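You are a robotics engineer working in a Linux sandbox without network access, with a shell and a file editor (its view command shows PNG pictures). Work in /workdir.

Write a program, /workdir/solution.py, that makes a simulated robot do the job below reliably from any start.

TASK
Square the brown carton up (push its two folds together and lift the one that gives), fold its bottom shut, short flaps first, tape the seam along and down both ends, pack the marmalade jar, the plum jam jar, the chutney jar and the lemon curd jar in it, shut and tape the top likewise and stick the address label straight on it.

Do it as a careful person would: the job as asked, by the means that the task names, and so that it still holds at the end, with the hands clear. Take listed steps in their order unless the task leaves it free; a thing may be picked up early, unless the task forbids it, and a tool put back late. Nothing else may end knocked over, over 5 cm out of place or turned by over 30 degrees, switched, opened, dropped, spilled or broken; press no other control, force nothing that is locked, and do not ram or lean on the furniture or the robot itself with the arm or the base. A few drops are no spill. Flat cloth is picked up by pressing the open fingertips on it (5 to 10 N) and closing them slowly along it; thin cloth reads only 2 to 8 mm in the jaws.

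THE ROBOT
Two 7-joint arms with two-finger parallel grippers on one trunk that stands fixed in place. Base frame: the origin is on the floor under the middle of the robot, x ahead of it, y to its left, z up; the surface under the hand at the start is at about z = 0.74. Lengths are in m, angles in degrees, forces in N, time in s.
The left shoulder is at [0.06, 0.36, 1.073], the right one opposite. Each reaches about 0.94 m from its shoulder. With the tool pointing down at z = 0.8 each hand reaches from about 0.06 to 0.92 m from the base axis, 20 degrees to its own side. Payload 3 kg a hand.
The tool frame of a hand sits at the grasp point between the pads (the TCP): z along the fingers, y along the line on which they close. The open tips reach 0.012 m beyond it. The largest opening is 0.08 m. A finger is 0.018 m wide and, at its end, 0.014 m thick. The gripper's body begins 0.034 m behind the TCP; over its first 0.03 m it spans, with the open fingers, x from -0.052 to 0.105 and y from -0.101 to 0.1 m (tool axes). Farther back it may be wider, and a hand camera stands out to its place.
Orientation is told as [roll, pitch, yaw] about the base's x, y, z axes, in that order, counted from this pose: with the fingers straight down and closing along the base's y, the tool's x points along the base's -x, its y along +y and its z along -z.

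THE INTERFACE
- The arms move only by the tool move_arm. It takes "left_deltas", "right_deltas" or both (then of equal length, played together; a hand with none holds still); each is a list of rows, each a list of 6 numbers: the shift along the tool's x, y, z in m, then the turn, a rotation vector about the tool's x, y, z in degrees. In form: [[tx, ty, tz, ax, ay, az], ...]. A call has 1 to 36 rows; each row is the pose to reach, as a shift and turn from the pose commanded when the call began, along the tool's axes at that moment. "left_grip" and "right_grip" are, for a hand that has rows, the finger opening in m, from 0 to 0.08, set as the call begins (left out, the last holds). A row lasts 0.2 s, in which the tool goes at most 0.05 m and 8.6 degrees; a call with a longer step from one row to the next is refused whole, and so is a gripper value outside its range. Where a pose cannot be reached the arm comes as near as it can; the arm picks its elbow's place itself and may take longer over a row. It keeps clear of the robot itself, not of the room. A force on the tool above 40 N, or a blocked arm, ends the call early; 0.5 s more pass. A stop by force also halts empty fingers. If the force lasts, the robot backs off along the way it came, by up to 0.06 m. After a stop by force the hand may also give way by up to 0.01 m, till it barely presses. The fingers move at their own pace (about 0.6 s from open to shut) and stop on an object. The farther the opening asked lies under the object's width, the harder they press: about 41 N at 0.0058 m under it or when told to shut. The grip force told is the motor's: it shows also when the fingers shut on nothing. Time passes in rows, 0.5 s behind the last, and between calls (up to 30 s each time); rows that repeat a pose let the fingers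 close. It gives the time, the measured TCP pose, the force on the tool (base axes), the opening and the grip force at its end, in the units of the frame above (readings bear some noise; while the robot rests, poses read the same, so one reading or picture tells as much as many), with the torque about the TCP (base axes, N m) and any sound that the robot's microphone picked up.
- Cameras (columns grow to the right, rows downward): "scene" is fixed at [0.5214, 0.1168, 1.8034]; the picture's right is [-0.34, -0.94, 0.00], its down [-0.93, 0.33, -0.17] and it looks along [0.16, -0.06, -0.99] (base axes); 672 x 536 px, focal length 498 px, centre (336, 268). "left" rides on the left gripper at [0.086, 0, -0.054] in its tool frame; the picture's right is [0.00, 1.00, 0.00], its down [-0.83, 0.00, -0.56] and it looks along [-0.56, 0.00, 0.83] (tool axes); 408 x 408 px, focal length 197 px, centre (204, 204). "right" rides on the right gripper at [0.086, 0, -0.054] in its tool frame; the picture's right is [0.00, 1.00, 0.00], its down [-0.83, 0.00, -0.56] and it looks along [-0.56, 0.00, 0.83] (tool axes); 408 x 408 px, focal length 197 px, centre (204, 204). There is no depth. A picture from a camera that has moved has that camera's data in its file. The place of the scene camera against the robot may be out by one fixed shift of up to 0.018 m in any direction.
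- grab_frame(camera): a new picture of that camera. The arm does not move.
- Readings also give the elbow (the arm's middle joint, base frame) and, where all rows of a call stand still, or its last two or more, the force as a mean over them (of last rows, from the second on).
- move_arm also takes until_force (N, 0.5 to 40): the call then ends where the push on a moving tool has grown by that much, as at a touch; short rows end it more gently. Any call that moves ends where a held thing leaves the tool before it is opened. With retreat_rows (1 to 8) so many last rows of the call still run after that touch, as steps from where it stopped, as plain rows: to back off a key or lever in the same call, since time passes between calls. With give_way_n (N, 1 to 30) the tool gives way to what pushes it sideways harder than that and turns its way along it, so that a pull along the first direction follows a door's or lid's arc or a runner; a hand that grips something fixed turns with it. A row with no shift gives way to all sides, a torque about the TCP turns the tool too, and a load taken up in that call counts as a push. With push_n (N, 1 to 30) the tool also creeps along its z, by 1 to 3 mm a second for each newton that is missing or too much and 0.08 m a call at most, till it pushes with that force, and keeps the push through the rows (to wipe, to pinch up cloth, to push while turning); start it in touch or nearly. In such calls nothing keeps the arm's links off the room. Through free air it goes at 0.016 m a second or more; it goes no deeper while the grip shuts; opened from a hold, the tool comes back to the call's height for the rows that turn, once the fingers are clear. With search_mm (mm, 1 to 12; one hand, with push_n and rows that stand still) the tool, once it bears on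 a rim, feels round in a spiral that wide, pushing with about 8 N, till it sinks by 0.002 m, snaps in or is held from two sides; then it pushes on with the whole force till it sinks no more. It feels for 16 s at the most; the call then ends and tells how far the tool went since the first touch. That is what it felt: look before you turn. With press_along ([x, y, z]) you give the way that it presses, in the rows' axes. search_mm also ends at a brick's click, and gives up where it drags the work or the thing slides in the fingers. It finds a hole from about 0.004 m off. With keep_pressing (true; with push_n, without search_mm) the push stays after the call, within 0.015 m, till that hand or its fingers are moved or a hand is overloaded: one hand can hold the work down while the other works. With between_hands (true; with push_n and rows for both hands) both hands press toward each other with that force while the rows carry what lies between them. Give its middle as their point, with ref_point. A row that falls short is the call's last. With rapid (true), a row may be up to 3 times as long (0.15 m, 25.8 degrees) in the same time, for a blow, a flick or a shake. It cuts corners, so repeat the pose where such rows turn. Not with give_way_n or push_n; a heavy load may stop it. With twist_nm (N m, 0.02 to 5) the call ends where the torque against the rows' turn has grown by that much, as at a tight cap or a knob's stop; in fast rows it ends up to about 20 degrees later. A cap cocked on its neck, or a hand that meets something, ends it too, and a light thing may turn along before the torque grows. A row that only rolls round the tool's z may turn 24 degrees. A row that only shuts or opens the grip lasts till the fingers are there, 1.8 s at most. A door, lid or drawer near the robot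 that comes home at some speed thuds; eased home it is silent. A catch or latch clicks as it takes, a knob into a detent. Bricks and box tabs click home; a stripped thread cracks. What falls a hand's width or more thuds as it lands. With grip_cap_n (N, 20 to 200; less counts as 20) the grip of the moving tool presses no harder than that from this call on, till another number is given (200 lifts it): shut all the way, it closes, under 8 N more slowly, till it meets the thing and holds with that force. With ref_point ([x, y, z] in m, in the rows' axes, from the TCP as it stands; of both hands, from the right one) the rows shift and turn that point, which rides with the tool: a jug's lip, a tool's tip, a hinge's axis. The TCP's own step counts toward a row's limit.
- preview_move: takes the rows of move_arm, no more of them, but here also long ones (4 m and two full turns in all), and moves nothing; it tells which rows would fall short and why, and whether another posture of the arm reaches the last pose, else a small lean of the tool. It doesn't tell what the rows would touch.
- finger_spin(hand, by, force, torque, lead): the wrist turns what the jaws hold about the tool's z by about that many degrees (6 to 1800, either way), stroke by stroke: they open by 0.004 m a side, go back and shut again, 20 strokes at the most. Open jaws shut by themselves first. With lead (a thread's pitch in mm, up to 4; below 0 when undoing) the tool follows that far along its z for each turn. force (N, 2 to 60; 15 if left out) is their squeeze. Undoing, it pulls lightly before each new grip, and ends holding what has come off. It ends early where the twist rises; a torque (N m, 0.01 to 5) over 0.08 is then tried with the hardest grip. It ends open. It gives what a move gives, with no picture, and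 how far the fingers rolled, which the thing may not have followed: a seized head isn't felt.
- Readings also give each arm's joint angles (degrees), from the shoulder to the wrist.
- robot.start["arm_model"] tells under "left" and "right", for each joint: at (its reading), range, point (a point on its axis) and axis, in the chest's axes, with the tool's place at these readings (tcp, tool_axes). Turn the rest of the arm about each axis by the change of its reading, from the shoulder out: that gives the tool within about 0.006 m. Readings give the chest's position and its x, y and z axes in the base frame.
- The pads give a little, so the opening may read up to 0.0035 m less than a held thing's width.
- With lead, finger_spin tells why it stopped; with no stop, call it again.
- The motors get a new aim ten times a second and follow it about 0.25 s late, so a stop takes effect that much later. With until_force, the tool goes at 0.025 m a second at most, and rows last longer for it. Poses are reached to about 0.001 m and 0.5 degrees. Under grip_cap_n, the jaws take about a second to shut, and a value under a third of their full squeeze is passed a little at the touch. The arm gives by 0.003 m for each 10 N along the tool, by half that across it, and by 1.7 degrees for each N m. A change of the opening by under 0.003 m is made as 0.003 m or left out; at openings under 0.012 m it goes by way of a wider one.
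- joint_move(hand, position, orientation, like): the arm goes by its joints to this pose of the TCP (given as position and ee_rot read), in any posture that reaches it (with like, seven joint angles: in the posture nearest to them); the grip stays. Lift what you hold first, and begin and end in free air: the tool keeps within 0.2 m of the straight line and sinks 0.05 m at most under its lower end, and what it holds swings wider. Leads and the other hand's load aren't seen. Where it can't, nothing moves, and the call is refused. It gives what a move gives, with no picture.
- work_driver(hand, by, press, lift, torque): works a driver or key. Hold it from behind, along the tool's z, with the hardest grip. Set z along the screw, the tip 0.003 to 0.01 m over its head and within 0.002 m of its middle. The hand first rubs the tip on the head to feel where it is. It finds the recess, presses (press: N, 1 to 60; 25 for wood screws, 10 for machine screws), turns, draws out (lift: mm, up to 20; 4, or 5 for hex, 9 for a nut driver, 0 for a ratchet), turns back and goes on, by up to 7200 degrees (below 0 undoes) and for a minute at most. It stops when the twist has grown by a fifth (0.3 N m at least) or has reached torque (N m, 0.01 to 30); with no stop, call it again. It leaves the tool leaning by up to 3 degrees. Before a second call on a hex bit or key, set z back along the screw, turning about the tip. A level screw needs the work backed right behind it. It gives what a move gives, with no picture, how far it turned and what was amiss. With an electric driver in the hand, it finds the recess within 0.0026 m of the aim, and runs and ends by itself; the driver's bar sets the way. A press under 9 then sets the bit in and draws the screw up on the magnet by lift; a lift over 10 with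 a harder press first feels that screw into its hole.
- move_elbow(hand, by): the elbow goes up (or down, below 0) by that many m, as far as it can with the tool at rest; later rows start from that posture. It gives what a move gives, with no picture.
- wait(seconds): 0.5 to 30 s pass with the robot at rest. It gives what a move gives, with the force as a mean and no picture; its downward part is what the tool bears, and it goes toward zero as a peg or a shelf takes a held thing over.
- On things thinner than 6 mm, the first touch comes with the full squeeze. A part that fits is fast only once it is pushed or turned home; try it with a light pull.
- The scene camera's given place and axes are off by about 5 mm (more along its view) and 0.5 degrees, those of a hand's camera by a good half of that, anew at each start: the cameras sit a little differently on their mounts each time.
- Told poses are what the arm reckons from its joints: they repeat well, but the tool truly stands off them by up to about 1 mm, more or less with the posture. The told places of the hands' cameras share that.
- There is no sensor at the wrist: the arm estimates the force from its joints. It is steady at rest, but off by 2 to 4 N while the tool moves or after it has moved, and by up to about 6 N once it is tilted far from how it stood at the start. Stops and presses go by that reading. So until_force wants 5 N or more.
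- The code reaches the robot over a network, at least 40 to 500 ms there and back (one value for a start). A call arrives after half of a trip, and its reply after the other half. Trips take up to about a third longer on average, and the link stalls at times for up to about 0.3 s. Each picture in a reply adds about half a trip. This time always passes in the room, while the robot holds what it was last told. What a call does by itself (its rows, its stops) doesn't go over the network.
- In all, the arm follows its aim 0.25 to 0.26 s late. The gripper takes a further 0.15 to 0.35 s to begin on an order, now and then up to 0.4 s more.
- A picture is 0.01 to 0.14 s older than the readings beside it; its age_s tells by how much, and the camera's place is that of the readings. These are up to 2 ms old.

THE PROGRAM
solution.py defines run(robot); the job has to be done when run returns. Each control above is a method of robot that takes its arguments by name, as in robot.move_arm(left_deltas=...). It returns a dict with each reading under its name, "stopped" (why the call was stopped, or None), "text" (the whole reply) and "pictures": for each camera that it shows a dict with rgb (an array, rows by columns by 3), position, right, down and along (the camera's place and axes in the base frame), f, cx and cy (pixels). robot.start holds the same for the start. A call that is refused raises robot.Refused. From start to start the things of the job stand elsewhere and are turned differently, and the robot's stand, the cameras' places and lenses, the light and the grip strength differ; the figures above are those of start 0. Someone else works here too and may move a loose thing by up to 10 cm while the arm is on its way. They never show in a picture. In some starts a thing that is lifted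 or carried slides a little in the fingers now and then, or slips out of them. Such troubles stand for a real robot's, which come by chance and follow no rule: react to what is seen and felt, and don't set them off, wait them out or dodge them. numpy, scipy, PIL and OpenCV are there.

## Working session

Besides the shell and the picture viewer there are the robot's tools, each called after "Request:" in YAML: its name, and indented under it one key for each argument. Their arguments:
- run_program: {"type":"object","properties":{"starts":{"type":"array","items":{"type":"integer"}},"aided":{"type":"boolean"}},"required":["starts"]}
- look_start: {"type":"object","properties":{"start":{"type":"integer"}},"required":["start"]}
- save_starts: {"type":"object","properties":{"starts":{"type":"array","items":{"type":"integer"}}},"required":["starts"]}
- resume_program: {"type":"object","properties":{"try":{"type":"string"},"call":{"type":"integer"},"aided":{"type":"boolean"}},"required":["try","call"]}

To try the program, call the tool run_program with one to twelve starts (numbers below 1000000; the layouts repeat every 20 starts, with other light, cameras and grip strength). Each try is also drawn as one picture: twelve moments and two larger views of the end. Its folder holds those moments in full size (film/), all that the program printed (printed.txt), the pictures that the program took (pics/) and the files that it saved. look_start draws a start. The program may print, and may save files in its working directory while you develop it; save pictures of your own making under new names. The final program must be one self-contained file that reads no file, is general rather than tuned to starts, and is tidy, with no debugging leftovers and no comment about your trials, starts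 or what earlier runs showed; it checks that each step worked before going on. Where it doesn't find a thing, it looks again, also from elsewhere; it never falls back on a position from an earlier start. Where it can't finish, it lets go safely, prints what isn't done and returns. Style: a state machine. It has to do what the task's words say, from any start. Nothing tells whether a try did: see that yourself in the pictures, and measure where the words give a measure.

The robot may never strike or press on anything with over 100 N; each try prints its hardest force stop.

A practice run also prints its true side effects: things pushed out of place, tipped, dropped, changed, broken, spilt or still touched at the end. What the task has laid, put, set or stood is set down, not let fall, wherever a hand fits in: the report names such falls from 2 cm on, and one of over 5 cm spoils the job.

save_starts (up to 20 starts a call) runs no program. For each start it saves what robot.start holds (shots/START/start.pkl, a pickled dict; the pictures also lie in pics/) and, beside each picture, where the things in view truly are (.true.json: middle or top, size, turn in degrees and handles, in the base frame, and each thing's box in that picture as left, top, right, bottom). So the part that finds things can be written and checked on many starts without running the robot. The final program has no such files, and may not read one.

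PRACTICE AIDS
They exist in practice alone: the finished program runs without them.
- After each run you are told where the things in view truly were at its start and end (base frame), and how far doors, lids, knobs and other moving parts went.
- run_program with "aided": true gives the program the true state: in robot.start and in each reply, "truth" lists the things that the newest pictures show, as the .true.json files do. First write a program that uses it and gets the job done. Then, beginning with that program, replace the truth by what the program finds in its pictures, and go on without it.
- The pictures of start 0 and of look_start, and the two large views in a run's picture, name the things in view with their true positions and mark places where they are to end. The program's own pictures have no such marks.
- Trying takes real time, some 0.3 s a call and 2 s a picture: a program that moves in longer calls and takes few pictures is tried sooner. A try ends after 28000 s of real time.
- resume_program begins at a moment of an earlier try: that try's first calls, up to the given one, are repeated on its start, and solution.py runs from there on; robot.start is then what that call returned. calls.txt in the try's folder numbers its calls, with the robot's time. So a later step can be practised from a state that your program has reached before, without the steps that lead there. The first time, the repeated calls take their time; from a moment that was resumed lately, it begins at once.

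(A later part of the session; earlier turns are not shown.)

Request:
run_program:
  starts: [100,101,102,103,104,105,106,107,108,109]
  aided: true

```text
start 100: the program ran to its end; ended at 10 s after 9 calls; force stops 0; side effects: none; picture: runs/053_start100/film.png
truly, at the start (base frame, m): brown carton middle [0.704, -0.175, 0.742], turned -79.0 degrees; marmalade jar middle [0.624, 0.238, 0.771], turned -119.0 degrees; brown carton inside top [0.66, -0.184, 0.818], turned -79.0 degrees; plum jam jar middle [0.6, 0.16, 0.771], turned -110.0 degrees; chutney jar middle [0.702, 0.214, 0.771], turned -101.0 degrees; lemon curd jar middle [0.678, 0.136, 0.771], turned -92.0 degrees; address label middle [0.847, 0.098, 0.815], turned -85.0 degrees; red tray middle [0.651, 0.187, 0.746], turned -107.0 degrees; brown carton left bottom flap middle [0.614, -0.162, 0.748], turned to 0.0 degrees (shut 90.0, open 0.0); brown carton front bottom flap middle [0.616, -0.192, 0.742], turned to 0.0 degrees (shut 90.0, open 0.0); brown carton back bottom flap middle [0.645, -0.339, 0.751], turned to 0.0 degrees (shut 90.0, open 0.0); brown carton left wall middle [0.698, -0.145, 0.748], turned to 2.0 degrees (shut 90.0, open 0.0); brown carton back wall middle [0.732, -0.322, 0.751], turned to 178.0 degrees (shut 90.0, open 0.0); brown carton left top flap middle [0.781, -0.129, 0.748], turned to 0.0 degrees (shut 90.0, open 0.0); brown carton front top flap middle [0.791, -0.158, 0.742], turned to 0.0 degrees (shut 90.0, open 0.0)
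truly, at the end (base frame, m): brown carton middle [0.704, -0.175, 0.742], turned -79.0 degrees; marmalade jar middle [0.624, 0.238, 0.771], turned -119.0 degrees; brown carton inside top [0.66, -0.184, 0.818], turned -79.0 degrees; plum jam jar middle [0.6, 0.16, 0.771], turned -110.0 degrees; chutney jar middle [0.702, 0.214, 0.771], turned -101.0 degrees; lemon curd jar middle [0.678, 0.136, 0.771], turned -92.0 degrees; address label middle [0.847, 0.098, 0.815], turned -85.0 degrees; red tray middle [0.651, 0.187, 0.746], turned -107.0 degrees; label feeder middle [0.873, 0.1, 0.777], turned -85.0 degrees; brown carton right bottom flap middle [0.654, -0.368, 0.744], turned to -0.0 degrees (shut 90.0, open 0.0); brown carton back bottom flap middle [0.645, -0.339, 0.751], turned to 0.0 degrees (shut 90.0, open 0.0); red tape gun middle [0.72, -0.525, 0.769], turned 5.0 degrees; brown carton left wall middle [0.698, -0.145, 0.748], turned to 2.0 degrees (shut 90.0, open 0.0); brown carton left bottom flap middle [0.614, -0.162, 0.748], turned to 0.0 degrees (shut 90.0, open 0.0); brown carton left top flap middle [0.781, -0.129, 0.748], turned to 0.0 degrees (shut 90.0, open 0.0); brown carton back wall middle [0.732, -0.322, 0.751], turned to 178.0 degrees (shut 90.0, open 0.0)
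truly, parts that move: brown carton left bottom flap turns from 90 (shut) to 0 (open) degrees: 0 at the start, 0 to 0 on the way, 0 at the end; brown carton front bottom flap turns from 90 (shut) to 0 (open) degrees: 0 at the start, 0 to 0 on the way, 0 at the end; brown carton back bottom flap turns from 90 (shut) to 0 (open) degrees: 0 at the start, 0 to 0 on the way, 0 at the end; brown carton left wall turns from 90 (shut) to 0 (open) degrees: 2 at the start, 2 to 2 on the way, 2 at the end; brown carton back wall turns from 90 (shut) to 0 (open) degrees: 178 at the start, 178 to 178 on the way, 178 at the end; brown carton left top flap turns from 90 (shut) to 0 (open) degrees: 0 at the start, 0 to 0 on the way, 0 at the end; brown carton front top flap turns from 90 (shut) to 0 (open) degrees: 0 at the start, 0 to 0 on the way, 0 at the end; brown carton right bottom flap turns from 90 (shut) to 0 (open) degrees: -0 at the start, -0 to -0 on the way, -0 at the end

start 101: the program ran to its end; ended at 7 s after 9 calls; force stops 0; side effects: none; picture: runs/053_start101/film.png
truly, at the start (base frame, m): marmalade jar middle [0.524, 0.136, 0.771], turned 99.0 degrees; brown carton inside top [0.512, -0.128, 0.818], turned -115.0 degrees; plum jam jar middle [0.494, 0.212, 0.771], turned 108.0 degrees; chutney jar middle [0.448, 0.106, 0.771], turned 117.0 degrees; lemon curd jar middle [0.418, 0.182, 0.771], turned 126.0 degrees; address label middle [0.64, 0.129, 0.815], turned -93.0 degrees; orange t-shirt middle [0.559, 0.514, 0.772], its own corners (two of the hem, then the upper outer ends) [[0.471, 0.506, 0.742], [0.544, 0.519, 0.741], [0.604, 0.416, 0.741], [0.5, 0.59, 0.741]], the middle of its top edge [0.646, 0.491, 0.742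], 21% lying open; brown carton back wall middle [0.491, -0.283, 0.751], turned to 178.0 degrees (shut 90.0, open 0.0); brown carton left wall middle [0.565, -0.119, 0.748], turned to 2.0 degrees (shut 90.0, open 0.0); red tray middle [0.471, 0.159, 0.746], turned 111.0 degrees; brown carton back bottom flap middle [0.41, -0.246, 0.751], turned to 0.0 degrees (shut 90.0, open 0.0); brown carton left bottom flap middle [0.488, -0.084, 0.748], turned to 0.0 degrees (shut 90.0, open 0.0); brown carton front bottom flap middle [0.472, -0.11, 0.742], turned to 0.0 degrees (shut 90.0, open 0.0); label feeder middle [0.666, 0.127, 0.777], turned -93.0 degrees; brown carton left top flap middle [0.643, -0.155, 0.748], turned to 0.0 degrees (shut 90.0, open 0.0); brown carton back top flap middle [0.571, -0.32, 0.751], turned to 0.0 degrees (shut 90.0, open 0.0)
truly, at the end (base frame, m): brown carton middle [0.553, -0.147, 0.742], turned -115.0 degrees; marmalade jar middle [0.524, 0.136, 0.771], turned 99.0 degrees; brown carton inside top [0.512, -0.128, 0.818], turned -115.0 degrees; plum jam jar middle [0.494, 0.212, 0.771], turned 108.0 degrees; chutney jar middle [0.448, 0.106, 0.771], turned 117.0 degrees; address label middle [0.64, 0.129, 0.815], turned -93.0 degrees; label feeder middle [0.666, 0.127, 0.777], turned -93.0 degrees; red tape gun middle [0.546, -0.497, 0.769], turned 6.0 degrees; red tray middle [0.471, 0.159, 0.746], turned 111.0 degrees; brown carton right top flap middle [0.555, -0.346, 0.744], turned to -0.0 degrees (shut 90.0, open 0.0); brown carton right wall middle [0.478, -0.311, 0.744], turned to 2.0 degrees (shut 90.0, open 0.0); brown carton back top flap middle [0.571, -0.32, 0.751], turned to 0.0 degrees (shut 90.0, open 0.0); brown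 carton back wall middle [0.491, -0.283, 0.751], turned to 178.0 degrees (shut 90.0, open 0.0); brown carton right bottom flap middle [0.401, -0.275, 0.744], turned to -0.0 degrees (shut 90.0, open 0.0); brown carton left bottom flap middle [0.488, -0.084, 0.748], turned to 0.0 degrees (shut 90.0, open 0.0); brown carton left wall middle [0.565, -0.119, 0.748], turned to 2.0 degrees (shut 90.0, open 0.0)
truly, parts that move: brown carton back wall turns from 90 (shut) to 0 (open) degrees: 178 at the start, 178 to 178 on the way, 178 at the end; brown carton left wall turns from 90 (shut) to 0 (open) degrees: 2 at the start, 2 to 2 on the way, 2 at the end; brown carton back bottom flap turns from 90 (shut) to 0 (open) degrees: 0 at the start, 0 to 0 on the way, 0 at the end; brown carton left bottom flap turns from 90 (shut) to 0 (open) degrees: 0 at the start, 0 to 0 on the way, 0 at the end; brown carton front bottom flap turns from 90 (shut) to 0 (open) degrees: 0 at the start, 0 to 0 on the way, 0 at the end; brown carton left top flap turns from 90 (shut) to 0 (open) degrees: 0 at the start, 0 to 0 on the way, 0 at the end; brown carton back top flap turns from 90 (shut) to 0 (open) degrees: 0 at the start, 0 to 0 on the way, 0 at the end; brown carton front top flap turns from 90 (shut) to 0 (open) degrees: 0 at the start, 0 to 0 on the way, 0 at the end

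start 102: the program ran to its end; ended at 11 s after 9 calls; force stops 0; side effects: none; picture: runs/053_start102/film.png
truly, at the start (base frame, m): brown carton middle [0.517, -0.138, 0.742], turned -103.0 degrees; marmalade jar middle [0.371, 0.064, 0.771], turned -15.0 degrees; brown carton inside top [0.473, -0.127, 0.818], turned -103.0 degrees; plum jam jar middle [0.452, 0.059, 0.771], turned -6.0 degrees; chutney jar middle [0.375, 0.146, 0.771], turned 3.0 degrees; lemon curd jar middle [0.457, 0.141, 0.771], turned 12.0 degrees; address label middle [0.596, 0.075, 0.815], turned -64.0 degrees; label feeder middle [0.619, 0.086, 0.777], turned -64.0 degrees; brown carton left wall middle [0.524, -0.108, 0.748], turned to 2.0 degrees (shut 90.0, open 0.0); red tray middle [0.414, 0.102, 0.746], turned -3.0 degrees; brown carton left bottom flap middle [0.441, -0.089, 0.748], turned to 0.0 degrees (shut 90.0, open 0.0); brown carton left top flap middle [0.606, -0.128, 0.748], turned to 0.0 degrees (shut 90.0, open 0.0); brown carton front bottom flap middle [0.43, -0.117, 0.742], turned to 0.0 degrees (shut 90.0, open 0.0); brown carton front top flap middle [0.603, -0.158, 0.742], turned to 0.0 degrees (shut 90.0, open 0.0); brown carton back wall middle [0.482, -0.284, 0.751], turned to 178.0 degrees (shut 90.0, open 0.0); brown carton back bottom flap middle [0.396, -0.263, 0.751], turned to 0.0 degrees (shut 90.0, open 0.0)
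truly, at the end (base frame, m): brown carton middle [0.517, -0.138, 0.742], turned -103.0 degrees; marmalade jar middle [0.371, 0.064, 0.771], turned -15.0 degrees; brown carton inside top [0.473, -0.127, 0.818], turned -103.0 degrees; plum jam jar middle [0.452, 0.059, 0.771], turned -6.0 degrees; chutney jar middle [0.375, 0.146, 0.771], turned 3.0 degrees; lemon curd jar middle [0.457, 0.141, 0.771], turned 12.0 degrees; address label middle [0.596, 0.075, 0.815], turned -64.0 degrees; label feeder middle [0.619, 0.086, 0.777], turned -64.0 degrees; red tape gun middle [0.469, -0.616, 0.769], turned 16.0 degrees; red tray middle [0.414, 0.102, 0.746], turned -3.0 degrees; brown carton right wall middle [0.475, -0.313, 0.744], turned to 2.0 degrees (shut 90.0, open 0.0); brown carton right top flap middle [0.558, -0.333, 0.744], turned to -0.0 degrees (shut 90.0, open 0.0); brown carton back wall middle [0.482, -0.284, 0.751], turned to 178.0 degrees (shut 90.0, open 0.0); brown carton right bottom flap middle [0.392, -0.293, 0.744], turned to -0.0 degrees (shut 90.0, open 0.0); brown carton back top flap middle [0.568, -0.304, 0.751], turned to 0.0 degrees (shut 90.0, open 0.0); brown carton back bottom flap middle [0.396, -0.263, 0.751], turned to 0.0 degrees (shut 90.0, open 0.0)
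truly, parts that move: brown carton left wall turns from 90 (shut) to 0 (open) degrees: 2 at the start, 2 to 2 on the way, 2 at the end; brown carton left bottom flap turns from 90 (shut) to 0 (open) degrees: 0 at the start, 0 to 0 on the way, 0 at the end; brown carton left top flap turns from 90 (shut) to 0 (open) degrees: 0 at the start, 0 to 0 on the way, 0 at the end; brown carton front bottom flap turns from 90 (shut) to 0 (open) degrees: 0 at the start, 0 to 0 on the way, 0 at the end; brown carton front top flap turns from 90 (shut) to 0 (open) degrees: 0 at the start, 0 to 0 on the way, 0 at the end; brown carton back wall turns from 90 (shut) to 0 (open) degrees: 178 at the start, 178 to 178 on the way, 178 at the end; brown carton back bottom flap turns from 90 (shut) to 0 (open) degrees: 0 at the start, 0 to 0 on the way, 0 at the end; brown carton back top flap turns from 90 (shut) to 0 (open) degrees: 0 at the start, 0 to 0 on the way, 0 at the end

start 103: the program ran to its end; ended at 8 s after 9 calls; force stops 0; side effects: none; picture: runs/053_start103/film.png
truly, at the start (base frame, m): marmalade jar middle [0.429, 0.154, 0.771], turned -98.0 degrees; brown carton inside top [0.491, -0.19, 0.818], turned -95.0 degrees; plum jam jar middle [0.434, 0.073, 0.771], turned -89.0 degrees; chutney jar middle [0.511, 0.159, 0.771], turned -80.0 degrees; lemon curd jar middle [0.516, 0.078, 0.771], turned -71.0 degrees; address label middle [0.663, 0.131, 0.815], turned -120.0 degrees; brown carton back wall middle [0.523, -0.344, 0.751], turned to 178.0 degrees (shut 90.0, open 0.0); brown carton back top flap middle [0.612, -0.351, 0.751], turned to 0.0 degrees (shut 90.0, open 0.0); brown carton front top flap middle [0.624, -0.202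, 0.742], turned to 0.0 degrees (shut 90.0, open 0.0); brown carton left wall middle [0.538, -0.164, 0.748], turned to 2.0 degrees (shut 90.0, open 0.0); brown carton back bottom flap middle [0.435, -0.336, 0.751], turned to 0.0 degrees (shut 90.0, open 0.0); brown carton left top flap middle [0.623, -0.171, 0.748], turned to 0.0 degrees (shut 90.0, open 0.0); label feeder middle [0.686, 0.118, 0.777], turned -120.0 degrees; brown carton front bottom flap middle [0.447, -0.187, 0.742], turned to 0.0 degrees (shut 90.0, open 0.0); brown carton left bottom flap middle [0.454, -0.157, 0.748], turned to 0.0 degrees (shut 90.0, open 0.0); carton leaflet middle [0.863, -0.251, 0.873], turned -88.0 degrees
truly, at the end (base frame, m): brown carton middle [0.536, -0.194, 0.742], turned -95.0 degrees; marmalade jar middle [0.429, 0.154, 0.771], turned -98.0 degrees; brown carton inside top [0.491, -0.19, 0.818], turned -95.0 degrees; plum jam jar middle [0.434, 0.073, 0.771], turned -89.0 degrees; chutney jar middle [0.511, 0.159, 0.771], turned -80.0 degrees; lemon curd jar middle [0.516, 0.078, 0.771], turned -71.0 degrees; address label middle [0.663, 0.131, 0.815], turned -120.0 degrees; label feeder middle [0.686, 0.118, 0.777], turned -120.0 degrees; red tape gun middle [0.551, -0.565, 0.769], turned 8.0 degrees; red tray middle [0.472, 0.116, 0.746], turned -86.0 degrees; brown carton right bottom flap middle [0.436, -0.366, 0.744], turned to -0.0 degrees (shut 90.0, open 0.0); brown carton right wall middle [0.521, -0.374, 0.744], turned to 2.0 degrees (shut 90.0, open 0.0); brown carton back bottom flap middle [0.435, -0.336, 0.751], turned to 0.0 degrees (shut 90.0, open 0.0); brown carton back wall middle [0.523, -0.344, 0.751], turned to 178.0 degrees (shut 90.0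, open 0.0); brown carton back top flap middle [0.612, -0.351, 0.751], turned to 0.0 degrees (shut 90.0, open 0.0); brown carton left wall middle [0.538, -0.164, 0.748], turned to 2.0 degrees (shut 90.0, open 0.0)
truly, parts that move: brown carton back wall turns from 90 (shut) to 0 (open) degrees: 178 at the start, 178 to 178 on the way, 178 at the end; brown carton back top flap turns from 90 (shut) to 0 (open) degrees: 0 at the start, 0 to 0 on the way, 0 at the end; brown carton front top flap turns from 90 (shut) to 0 (open) degrees: 0 at the start, 0 to 0 on the way, 0 at the end; brown carton left wall turns from 90 (shut) to 0 (open) degrees: 2 at the start, 2 to 2 on the way, 2 at the end; brown carton back bottom flap turns from 90 (shut) to 0 (open) degrees: 0 at the start, 0 to 0 on the way, 0 at the end; brown carton left top flap turns from 90 (shut) to 0 (open) degrees: 0 at the start, 0 to 0 on the way, 0 at the end; brown carton front bottom flap turns from 90 (shut) to 0 (open) degrees: 0 at the start, 0 to 0 on the way, 0 at the end; brown carton left bottom flap turns from 90 (shut) to 0 (open) degrees: 0 at the start, 0 to 0 on the way, 0 at the end

start 104: the program ran to its end; ended at 8 s after 9 calls; force stops 0; side effects: none; picture: runs/053_start104/film.png
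truly, at the start (base frame, m): brown carton middle [0.537, -0.229, 0.742], turned -104.0 degrees; marmalade jar middle [0.449, 0.09, 0.771], turned -124.0 degrees; brown carton inside top [0.494, -0.218, 0.818], turned -104.0 degrees; plum jam jar middle [0.418, 0.015, 0.771], turned -115.0 degrees; chutney jar middle [0.525, 0.059, 0.771], turned -106.0 degrees; lemon curd jar middle [0.493, -0.016, 0.771], turned -97.0 degrees; address label middle [0.653, 0.034, 0.815], turned -96.0 degrees; label feeder middle [0.679, 0.031, 0.777], turned -96.0 degrees; brown carton back top flap middle [0.587, -0.395, 0.751], turned to 0.0 degrees (shut 90.0, open 0.0); brown carton back wall middle [0.501, -0.374, 0.751], turned to 178.0 degrees (shut 90.0, open 0.0); brown carton front top flap middle [0.623, -0.25, 0.742], turned to 0.0 degrees (shut 90.0, open 0.0); brown carton left top flap middle [0.627, -0.22, 0.748], turned to 0.0 degrees (shut 90.0, open 0.0); brown carton left wall middle [0.544, -0.199, 0.748], turned to 2.0 degrees (shut 90.0, open 0.0); brown carton back bottom flap middle [0.415, -0.353, 0.751], turned to 0.0 degrees (shut 90.0, open 0.0); brown carton front bottom flap middle [0.451, -0.207, 0.742], turned to 0.0 degrees (shut 90.0, open 0.0); brown carton left bottom flap middle [0.462, -0.179, 0.748], turned to 0.0 degrees (shut 90.0, open 0.0)
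truly, at the end (base frame, m): brown carton middle [0.537, -0.229, 0.742], turned -104.0 degrees; marmalade jar middle [0.449, 0.09, 0.771], turned -124.0 degrees; brown carton inside top [0.494, -0.218, 0.818], turned -104.0 degrees; plum jam jar middle [0.418, 0.015, 0.771], turned -115.0 degrees; chutney jar middle [0.525, 0.059, 0.771], turned -106.0 degrees; lemon curd jar middle [0.493, -0.016, 0.771], turned -97.0 degrees; address label middle [0.653, 0.034, 0.815], turned -96.0 degrees; label feeder middle [0.679, 0.031, 0.777], turned -96.0 degrees; brown carton right wall middle [0.494, -0.404, 0.744], turned to 2.0 degrees (shut 90.0, open 0.0); brown carton right bottom flap middle [0.411, -0.383, 0.744], turned to -0.0 degrees (shut 90.0, open 0.0); red tape gun middle [0.561, -0.637, 0.769], turned -9.0 degrees; brown carton back wall middle [0.501, -0.374, 0.751], turned to 178.0 degrees (shut 90.0, open 0.0); brown carton back bottom flap middle [0.415, -0.353, 0.751], turned to 0.0 degrees (shut 90.0, open 0.0); red tray middle [0.471, 0.037, 0.746], turned -112.0 degrees; brown carton back top flap middle [0.587, -0.395, 0.751], turned to 0.0 degrees (shut 90.0, open 0.0); orange t-shirt middle [0.558, 0.414, 0.772], its own corners (two of the hem, then the upper outer ends) [[0.471, 0.407, 0.742], [0.544, 0.419, 0.741], [0.604, 0.316, 0.741], [0.5, 0.49, 0.741]], the middle of its top edge [0.646, 0.391, 0.742], 21% lying open
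truly, parts that move: brown carton back top flap turns from 90 (shut) to 0 (open) degrees: 0 at the start, 0 to 0 on the way, 0 at the end; brown carton back wall turns from 90 (shut) to 0 (open) degrees: 178 at the start, 178 to 178 on the way, 178 at the end; brown carton front top flap turns from 90 (shut) to 0 (open) degrees: 0 at the start, 0 to 0 on the way, 0 at the end; brown carton left top flap turns from 90 (shut) to 0 (open) degrees: 0 at the start, 0 to 0 on the way, 0 at the end; brown carton left wall turns from 90 (shut) to 0 (open) degrees: 2 at the start, 2 to 2 on the way, 2 at the end; brown carton back bottom flap turns from 90 (shut) to 0 (open) degrees: 0 at the start, 0 to 0 on the way, 0 at the end; brown carton front bottom flap turns from 90 (shut) to 0 (open) degrees: 0 at the start, 0 to 0 on the way, 0 at the end; brown carton left bottom flap turns from 90 (shut) to 0 (open) degrees: 0 at the start, 0 to 0 on the way, 0 at the end

start 105: the program ran to its end; ended at 8 s after 9 calls; force stops 0; side effects: none; picture: runs/053_start105/film.png
truly, at the start (base frame, m): marmalade jar middle [0.458, 0.146, 0.771], turned -103.0 degrees; brown carton inside top [0.454, -0.196, 0.818], turned -77.0 degrees; plum jam jar middle [0.456, 0.064, 0.771], turned -94.0 degrees; chutney jar middle [0.54, 0.145, 0.771], turned -85.0 degrees; lemon curd jar middle [0.538, 0.063, 0.771], turned -76.0 degrees; address label middle [0.644, 0.118, 0.815], turned -87.0 degrees; brown carton back wall middle [0.531, -0.332, 0.751], turned to 178.0 degrees (shut 90.0, open 0.0); brown carton back bottom flap middle [0.444, -0.352, 0.751], turned to 0.0 degrees (shut 90.0, open 0.0); brown carton back top flap middle [0.617,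 -0.312, 0.751], turned to 0.0 degrees (shut 90.0, open 0.0); brown carton left wall middle [0.491, -0.156, 0.748], turned to 2.0 degrees (shut 90.0, open 0.0); brown carton front bottom flap middle [0.411, -0.205, 0.742], turned to 0.0 degrees (shut 90.0, open 0.0); brown carton left bottom flap middle [0.408, -0.175, 0.748], turned to 0.0 degrees (shut 90.0, open 0.0); brown carton front top flap middle [0.584, -0.166, 0.742], turned to 0.0 degrees (shut 90.0, open 0.0); brown carton left top flap middle [0.574, -0.138, 0.748], turned to 0.0 degrees (shut 90.0, open 0.0); label feeder middle [0.67, 0.12, 0.777], turned -87.0 degrees; red tray middle [0.498, 0.105, 0.746], turned -91.0 degrees
truly, at the end (base frame, m): brown carton middle [0.498, -0.186, 0.742], turned -77.0 degrees; marmalade jar middle [0.458, 0.146, 0.771], turned -103.0 degrees; brown carton inside top [0.454, -0.196, 0.818], turned -77.0 degrees; plum jam jar middle [0.456, 0.064, 0.771], turned -94.0 degrees; chutney jar middle [0.54, 0.145, 0.771], turned -85.0 degrees; lemon curd jar middle [0.538, 0.063, 0.771], turned -76.0 degrees; address label middle [0.644, 0.118, 0.815], turned -87.0 degrees; label feeder middle [0.67, 0.12, 0.777], turned -87.0 degrees; red tape gun middle [0.54, -0.528, 0.769], turned 3.0 degrees; red tray middle [0.498, 0.105, 0.746], turned -91.0 degrees; brown carton back bottom flap middle [0.444, -0.352, 0.751], turned to 0.0 degrees (shut 90.0, open 0.0); brown carton back wall middle [0.531, -0.332, 0.751], turned to 178.0 degrees (shut 90.0, open 0.0); brown carton back top flap middle [0.617, -0.312, 0.751], turned to 0.0 degrees (shut 90.0, open 0.0); brown carton left top flap middle [0.574, -0.138, 0.748], turned to 0.0 degrees (shut 90.0, open 0.0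); brown carton front bottom flap middle [0.411, -0.205, 0.742], turned to 0.0 degrees (shut 90.0, open 0.0); brown carton front top flap middle [0.584, -0.166, 0.742], turned to 0.0 degrees (shut 90.0, open 0.0)
truly, parts that move: brown carton back wall turns from 90 (shut) to 0 (open) degrees: 178 at the start, 178 to 178 on the way, 178 at the end; brown carton back bottom flap turns from 90 (shut) to 0 (open) degrees: 0 at the start, 0 to 0 on the way, 0 at the end; brown carton back top flap turns from 90 (shut) to 0 (open) degrees: 0 at the start, 0 to 0 on the way, 0 at the end; brown carton left wall turns from 90 (shut) to 0 (open) degrees: 2 at the start, 2 to 2 on the way, 2 at the end; brown carton front bottom flap turns from 90 (shut) to 0 (open) degrees: 0 at the start, 0 to 0 on the way, 0 at the end; brown carton left bottom flap turns from 90 (shut) to 0 (open) degrees: 0 at the start, 0 to 0 on the way, 0 at the end; brown carton front top flap turns from 90 (shut) to 0 (open) degrees: 0 at the start, 0 to 0 on the way, 0 at the end; brown carton left top flap turns from 90 (shut) to 0 (open) degrees: 0 at the start, 0 to 0 on the way, 0 at the end

start 106: the program ran to its end; ended at 12 s after 9 calls; force stops 0; side effects: none; picture: runs/053_start106/film.png
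truly, at the start (base frame, m): marmalade jar middle [0.324, 0.146, 0.771], turned -102.0 degrees; brown carton inside top [0.37, -0.14, 0.818], turned -90.0 degrees; plum jam jar middle [0.324, 0.064, 0.771], turned -93.0 degrees; chutney jar middle [0.406, 0.146, 0.771], turned -84.0 degrees; lemon curd jar middle [0.406, 0.064, 0.771], turned -75.0 degrees; address label middle [0.539, 0.115, 0.815], turned -90.0 degrees; carton leaflet middle [0.76, -0.215, 0.873], turned -90.0 degrees; label feeder middle [0.565, 0.115, 0.777], turned -90.0 degrees; brown carton back top flap middle [0.504, -0.29, 0.751], turned to 0.0 degrees (shut 90.0, open 0.0); brown carton front top flap middle [0.504, -0.14, 0.742], turned to 0.0 degrees (shut 90.0, open 0.0); brown carton right top flap middle [0.5, -0.32, 0.744], turned to -0.0 degrees (shut 90.0, open 0.0); brown carton left top flap middle [0.5, -0.11, 0.748], turned to 0.0 degrees (shut 90.0, open 0.0); brown carton back wall middle [0.415, -0.29, 0.751], turned to 178.0 degrees (shut 90.0, open 0.0); brown carton right wall middle [0.415, -0.32, 0.744], turned to 2.0 degrees (shut 90.0, open 0.0); brown carton left wall middle [0.415, -0.11, 0.748], turned to 2.0 degrees (shut 90.0, open 0.0); brown carton back bottom flap middle [0.326, -0.29, 0.751], turned to 0.0 degrees (shut 90.0, open 0.0)
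truly, at the end (base frame, m): brown carton middle [0.415, -0.14, 0.742], turned -90.0 degrees; brown carton inside top [0.37, -0.14, 0.818], turned -90.0 degrees; address label middle [0.539, 0.115, 0.815], turned -90.0 degrees; label feeder middle [0.565, 0.115, 0.777], turned -90.0 degrees; red tape gun middle [0.44, -0.535, 0.769], turned 10.0 degrees; brown carton right wall middle [0.415, -0.32, 0.744], turned to 2.0 degrees (shut 90.0, open 0.0); brown carton right top flap middle [0.5, -0.32, 0.744], turned to -0.0 degrees (shut 90.0, open 0.0); brown carton back wall middle [0.415, -0.29, 0.751], turned to 178.0 degrees (shut 90.0, open 0.0); brown carton back top flap middle [0.504, -0.29, 0.751], turned to 0.0 degrees (shut 90.0, open 0.0); brown carton right bottom flap middle [0.33, -0.32, 0.744], turned to -0.0 degrees (shut 90.0, open 0.0); red tray middle [0.365, 0.105, 0.746], turned -90.0 degrees; brown carton back bottom flap middle [0.326, -0.29, 0.751], turned to 0.0 degrees (shut 90.0, open 0.0); brown carton left top flap middle [0.5, -0.11, 0.748], turned to 0.0 degrees (shut 90.0, open 0.0); yellow tea towel middle [0.588, -0.787, 0.768], its own corners [[0.585, -0.83, 0.741], [0.556, -0.908, 0.741], [0.638, -0.792, 0.741], [0.634, -0.652, 0.741]], 19% lying open; brown carton front top flap middle [0.504, -0.14, 0.742], turned to 0.0 degrees (shut 90.0, open 0.0); brown carton left wall middle [0.415, -0.11, 0.748], turned to 2.0 degrees (shut 90.0, open 0.0)
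truly, parts that move: brown carton back top flap turns from 90 (shut) to 0 (open) degrees: 0 at the start, 0 to 0 on the way, 0 at the end; brown carton front top flap turns from 90 (shut) to 0 (open) degrees: 0 at the start, 0 to 0 on the way, 0 at the end; brown carton right top flap turns from 90 (shut) to 0 (open) degrees: -0 at the start, -0 to -0 on the way, -0 at the end; brown carton left top flap turns from 90 (shut) to 0 (open) degrees: 0 at the start, 0 to 0 on the way, 0 at the end; brown carton back wall turns from 90 (shut) to 0 (open) degrees: 178 at the start, 178 to 178 on the way, 178 at the end; brown carton right wall turns from 90 (shut) to 0 (open) degrees: 2 at the start, 2 to 2 on the way, 2 at the end; brown carton left wall turns from 90 (shut) to 0 (open) degrees: 2 at the start, 2 to 2 on the way, 2 at the end; brown carton back bottom flap turns from 90 (shut) to 0 (open) degrees: 0 at the start, 0 to 0 on the way, 0 at the end

start 107: the program ran to its end; ended at 12 s after 9 calls; force stops 0; side effects: none; picture: runs/053_start107/film.png
truly, at the start (base frame, m): brown carton middle [0.519, -0.218, 0.742], turned -73.0 degrees; marmalade jar middle [0.457, 0.124, 0.771], turned 157.0 degrees; brown carton inside top [0.476, -0.231, 0.818], turned -73.0 degrees; plum jam jar middle [0.376, 0.139, 0.771], turned 166.0 degrees; chutney jar middle [0.442, 0.044, 0.771], turned 175.0 degrees; lemon curd jar middle [0.361, 0.059, 0.771], turned -176.0 degrees; address label middle [0.598, 0.049, 0.815], turned -78.0 degrees; brown carton left wall middle [0.51, -0.189, 0.748], turned to 2.0 degrees (shut 90.0, open 0.0); brown carton left bottom flap middle [0.429, -0.215, 0.748], turned to 0.0 degrees (shut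 90.0, open 0.0); brown carton front bottom flap middle [0.434, -0.244, 0.742], turned to 0.0 degrees (shut 90.0, open 0.0); brown carton left top flap middle [0.591, -0.164, 0.748], turned to 0.0 degrees (shut 90.0, open 0.0); brown carton front top flap middle [0.603, -0.192, 0.742], turned to 0.0 degrees (shut 90.0, open 0.0); brown carton back wall middle [0.563, -0.361, 0.751], turned to 178.0 degrees (shut 90.0, open 0.0); brown carton back bottom flap middle [0.478, -0.388, 0.751], turned to 0.0 degrees (shut 90.0, open 0.0); brown carton back top flap middle [0.648, -0.335, 0.751], turned to 0.0 degrees (shut 90.0, open 0.0); label feeder middle [0.623, 0.055, 0.777], turned -78.0 degrees
truly, at the end (base frame, m): brown carton middle [0.519, -0.218, 0.742], turned -73.0 degrees; marmalade jar middle [0.457, 0.124, 0.771], turned 157.0 degrees; brown carton inside top [0.476, -0.231, 0.818], turned -73.0 degrees; plum jam jar middle [0.376, 0.139, 0.771], turned 166.0 degrees; chutney jar middle [0.442, 0.044, 0.771], turned 175.0 degrees; lemon curd jar middle [0.361, 0.059, 0.771], turned -176.0 degrees; address label middle [0.598, 0.049, 0.815], turned -78.0 degrees; label feeder middle [0.623, 0.055, 0.777], turned -78.0 degrees; red tape gun middle [0.474, -0.618, 0.769], turned 13.0 degrees; brown carton back bottom flap middle [0.478, -0.388, 0.751], turned to 0.0 degrees (shut 90.0, open 0.0); brown carton back wall middle [0.563, -0.361, 0.751], turned to 178.0 degrees (shut 90.0, open 0.0); red tray middle [0.409, 0.091, 0.746], turned 169.0 degrees; brown carton back top flap middle [0.648, -0.335, 0.751], turned to 0.0 degrees (shut 90.0, open 0.0); brown carton front bottom flap middle [0.434, -0.244, 0.742], turned to 0.0 degrees (shut 90.0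, open 0.0); brown carton left bottom flap middle [0.429, -0.215, 0.748], turned to 0.0 degrees (shut 90.0, open 0.0); orange t-shirt middle [0.509, 0.464, 0.772], its own corners (two of the hem, then the upper outer ends) [[0.421, 0.456, 0.742], [0.494, 0.469, 0.741], [0.554, 0.366, 0.741], [0.45, 0.54, 0.741]], the middle of its top edge [0.596, 0.441, 0.742], 21% lying open
truly, parts that move: brown carton left wall turns from 90 (shut) to 0 (open) degrees: 2 at the start, 2 to 2 on the way, 2 at the end; brown carton left bottom flap turns from 90 (shut) to 0 (open) degrees: 0 at the start, 0 to 0 on the way, 0 at the end; brown carton front bottom flap turns from 90 (shut) to 0 (open) degrees: 0 at the start, 0 to 0 on the way, 0 at the end; brown carton left top flap turns from 90 (shut) to 0 (open) degrees: 0 at the start, 0 to 0 on the way, 0 at the end; brown carton front top flap turns from 90 (shut) to 0 (open) degrees: 0 at the start, 0 to 0 on the way, 0 at the end; brown carton back wall turns from 90 (shut) to 0 (open) degrees: 178 at the start, 178 to 178 on the way, 178 at the end; brown carton back bottom flap turns from 90 (shut) to 0 (open) degrees: 0 at the start, 0 to 0 on the way, 0 at the end; brown carton back top flap turns from 90 (shut) to 0 (open) degrees: 0 at the start, 0 to 0 on the way, 0 at the end

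start 108: the program ran to its end; ended at 8 s after 9 calls; force stops 0; side effects: none; picture: runs/053_start108/film.png
truly, at the start (base frame, m): marmalade jar middle [0.409, 0.058, 0.771], turned 35.0 degrees; brown carton inside top [0.397, -0.151, 0.818], turned -99.0 degrees; plum jam jar middle [0.465, 0.118, 0.771], turned 44.0 degrees; chutney jar middle [0.349, 0.114, 0.771], turned 53.0 degrees; lemon curd jar middle [0.405, 0.174, 0.771], turned 62.0 degrees; address label middle [0.606, 0.144, 0.815], turned -81.0 degrees; label feeder middle [0.632, 0.148, 0.777], turned -81.0 degrees; brown carton left top flap middle [0.53, -0.142, 0.748], turned to 0.0 degrees (shut 90.0, open 0.0); brown carton front top flap middle [0.529, -0.172, 0.742], turned to 0.0 degrees (shut 90.0, open 0.0); brown carton left wall middle [0.446, -0.128, 0.748], turned to 2.0 degrees (shut 90.0, open 0.0); red tray middle [0.407, 0.116, 0.746], turned 47.0 degrees; orange t-shirt middle [0.509, 0.514, 0.772], its own corners (two of the hem, then the upper outer ends) [[0.421, 0.506, 0.742], [0.494, 0.519, 0.741], [0.554, 0.416, 0.741], [0.45, 0.59, 0.741]], the middle of its top edge [0.596, 0.491, 0.742], 21% lying open; brown carton back top flap middle [0.505, -0.32, 0.751], turned to 0.0 degrees (shut 90.0, open 0.0); brown carton back wall middle [0.417, -0.306, 0.751], turned to 178.0 degrees (shut 90.0, open 0.0); brown carton left bottom flap middle [0.362, -0.115, 0.748], turned to 0.0 degrees (shut 90.0, open 0.0); brown carton front bottom flap middle [0.353, -0.144, 0.742], turned to 0.0 degrees (shut 90.0, open 0.0)
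truly, at the end (base frame, m): brown carton middle [0.441, -0.158, 0.742], turned -99.0 degrees; marmalade jar middle [0.409, 0.058, 0.771], turned 35.0 degrees; brown carton inside top [0.397, -0.151, 0.818], turned -99.0 degrees; plum jam jar middle [0.465, 0.118, 0.771], turned 44.0 degrees; chutney jar middle [0.349, 0.114, 0.771], turned 53.0 degrees; lemon curd jar middle [0.405, 0.174, 0.771], turned 62.0 degrees; address label middle [0.606, 0.144, 0.815], turned -81.0 degrees; label feeder middle [0.632, 0.148, 0.777], turned -81.0 degrees; red tape gun middle [0.49, -0.523, 0.769], turned -12.0 degrees; brown carton right top flap middle [0.496, -0.349, 0.744], turned to -0.0 degrees (shut 90.0, open 0.0); brown carton right wall middle [0.412, -0.336, 0.744], turned to 2.0 degrees (shut 90.0, open 0.0); brown carton back top flap middle [0.505, -0.32, 0.751], turned to 0.0 degrees (shut 90.0, open 0.0); red tray middle [0.407, 0.116, 0.746], turned 47.0 degrees; brown carton back wall middle [0.417, -0.306, 0.751], turned to 178.0 degrees (shut 90.0, open 0.0); brown carton right bottom flap middle [0.329, -0.322, 0.744], turned to -0.0 degrees (shut 90.0, open 0.0); brown carton back bottom flap middle [0.33, -0.292, 0.751], turned to 0.0 degrees (shut 90.0, open 0.0)
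truly, parts that move: brown carton left top flap turns from 90 (shut) to 0 (open) degrees: 0 at the start, 0 to 0 on the way, 0 at the end; brown carton front top flap turns from 90 (shut) to 0 (open) degrees: 0 at the start, 0 to 0 on the way, 0 at the end; brown carton left wall turns from 90 (shut) to 0 (open) degrees: 2 at the start, 2 to 2 on the way, 2 at the end; brown carton back top flap turns from 90 (shut) to 0 (open) degrees: 0 at the start, 0 to 0 on the way, 0 at the end; brown carton back wall turns from 90 (shut) to 0 (open) degrees: 178 at the start, 178 to 178 on the way, 178 at the end; brown carton left bottom flap turns from 90 (shut) to 0 (open) degrees: 0 at the start, 0 to 0 on the way, 0 at the end; brown carton front bottom flap turns from 90 (shut) to 0 (open) degrees: 0 at the start, 0 to 0 on the way, 0 at the end; brown carton back bottom flap turns from 90 (shut) to 0 (open) degrees: 0 at the start, 0 to 0 on the way, 0 at the end

start 109: the program ran to its end; ended at 9 s after 9 calls; force stops 0; side effects: none; picture: runs/053_start109/film.png
truly, at the start (base frame, m): brown carton middle [0.44, -0.142, 0.742], turned -98.0 degrees; marmalade jar middle [0.332, 0.148, 0.771], turned -110.0 degrees; brown carton inside top [0.396, -0.136, 0.818], turned -98.0 degrees; plum jam jar middle [0.32, 0.067, 0.771], turned -101.0 degrees; chutney jar middle [0.413, 0.137, 0.771], turned -92.0 degrees; lemon curd jar middle [0.401, 0.055, 0.771], turned -83.0 degrees; address label middle [0.528, 0.059, 0.815], turned -86.0 degrees; carton leaflet middle [0.795, -0.147, 0.873], turned -87.0 degrees; brown carton left top flap middle [0.528, -0.124, 0.748], turned to 0.0 degrees (shut 90.0, open 0.0); brown carton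 front top flap middle [0.528, -0.155, 0.742], turned to 0.0 degrees (shut 90.0, open 0.0); brown carton back top flap middle [0.507, -0.303, 0.751], turned to 0.0 degrees (shut 90.0, open 0.0); label feeder middle [0.554, 0.06, 0.777], turned -86.0 degrees; brown carton left wall middle [0.444, -0.113, 0.748], turned to 2.0 degrees (shut 90.0, open 0.0); red tray middle [0.366, 0.102, 0.746], turned -98.0 degrees; orange t-shirt middle [0.458, 0.514, 0.772], its own corners (two of the hem, then the upper outer ends) [[0.371, 0.507, 0.742], [0.444, 0.519, 0.741], [0.504, 0.416, 0.741], [0.4, 0.59, 0.741]], the middle of its top edge [0.546, 0.491, 0.742], 21% lying open; brown carton back wall middle [0.419, -0.291, 0.751], turned to 178.0 degrees (shut 90.0, open 0.0)
truly, at the end (base frame, m): brown carton middle [0.44, -0.142, 0.742], turned -98.0 degrees; marmalade jar middle [0.332, 0.148, 0.771], turned -110.0 degrees; brown carton inside top [0.396, -0.136, 0.818], turned -98.0 degrees; plum jam jar middle [0.32, 0.067, 0.771], turned -101.0 degrees; chutney jar middle [0.413, 0.137, 0.771], turned -92.0 degrees; lemon curd jar middle [0.401, 0.055, 0.771], turned -83.0 degrees; address label middle [0.528, 0.059, 0.815], turned -86.0 degrees; red tape gun middle [0.438, -0.577, 0.769], turned 8.0 degrees; label feeder middle [0.554, 0.06, 0.777], turned -86.0 degrees; brown carton right top flap middle [0.499, -0.332, 0.744], turned to -0.0 degrees (shut 90.0, open 0.0); brown carton right wall middle [0.415, -0.321, 0.744], turned to 2.0 degrees (shut 90.0, open 0.0); brown carton back top flap middle [0.507, -0.303, 0.751], turned to 0.0 degrees (shut 90.0, open 0.0); brown carton back wall middle [0.419, -0.291, 0.751], turned to 178.0 degrees (shut 90.0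, open 0.0); red tray middle [0.366, 0.102, 0.746], turned -98.0 degrees; brown carton right bottom flap middle [0.331, -0.309, 0.744], turned to -0.0 degrees (shut 90.0, open 0.0); brown carton back bottom flap middle [0.331, -0.279, 0.751], turned to 0.0 degrees (shut 90.0, open 0.0)
truly, parts that move: brown carton left top flap turns from 90 (shut) to 0 (open) degrees: 0 at the start, 0 to 0 on the way, 0 at the end; brown carton front top flap turns from 90 (shut) to 0 (open) degrees: 0 at the start, 0 to 0 on the way, 0 at the end; brown carton back top flap turns from 90 (shut) to 0 (open) degrees: 0 at the start, 0 to 0 on the way, 0 at the end; brown carton left wall turns from 90 (shut) to 0 (open) degrees: 2 at the start, 2 to 2 on the way, 2 at the end; brown carton back wall turns from 90 (shut) to 0 (open) degrees: 178 at the start, 178 to 178 on the way, 178 at the end; brown carton back bottom flap turns from 90 (shut) to 0 (open) degrees: 0 at the start, 0 to 0 on the way, 0 at the end; brown carton front bottom flap turns from 90 (shut) to 0 (open) degrees: 0 at the start, 0 to 0 on the way, 0 at the end; brown carton right top flap turns from 90 (shut) to 0 (open) degrees: -0 at the start, -0 to -0 on the way, -0 at the end
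```

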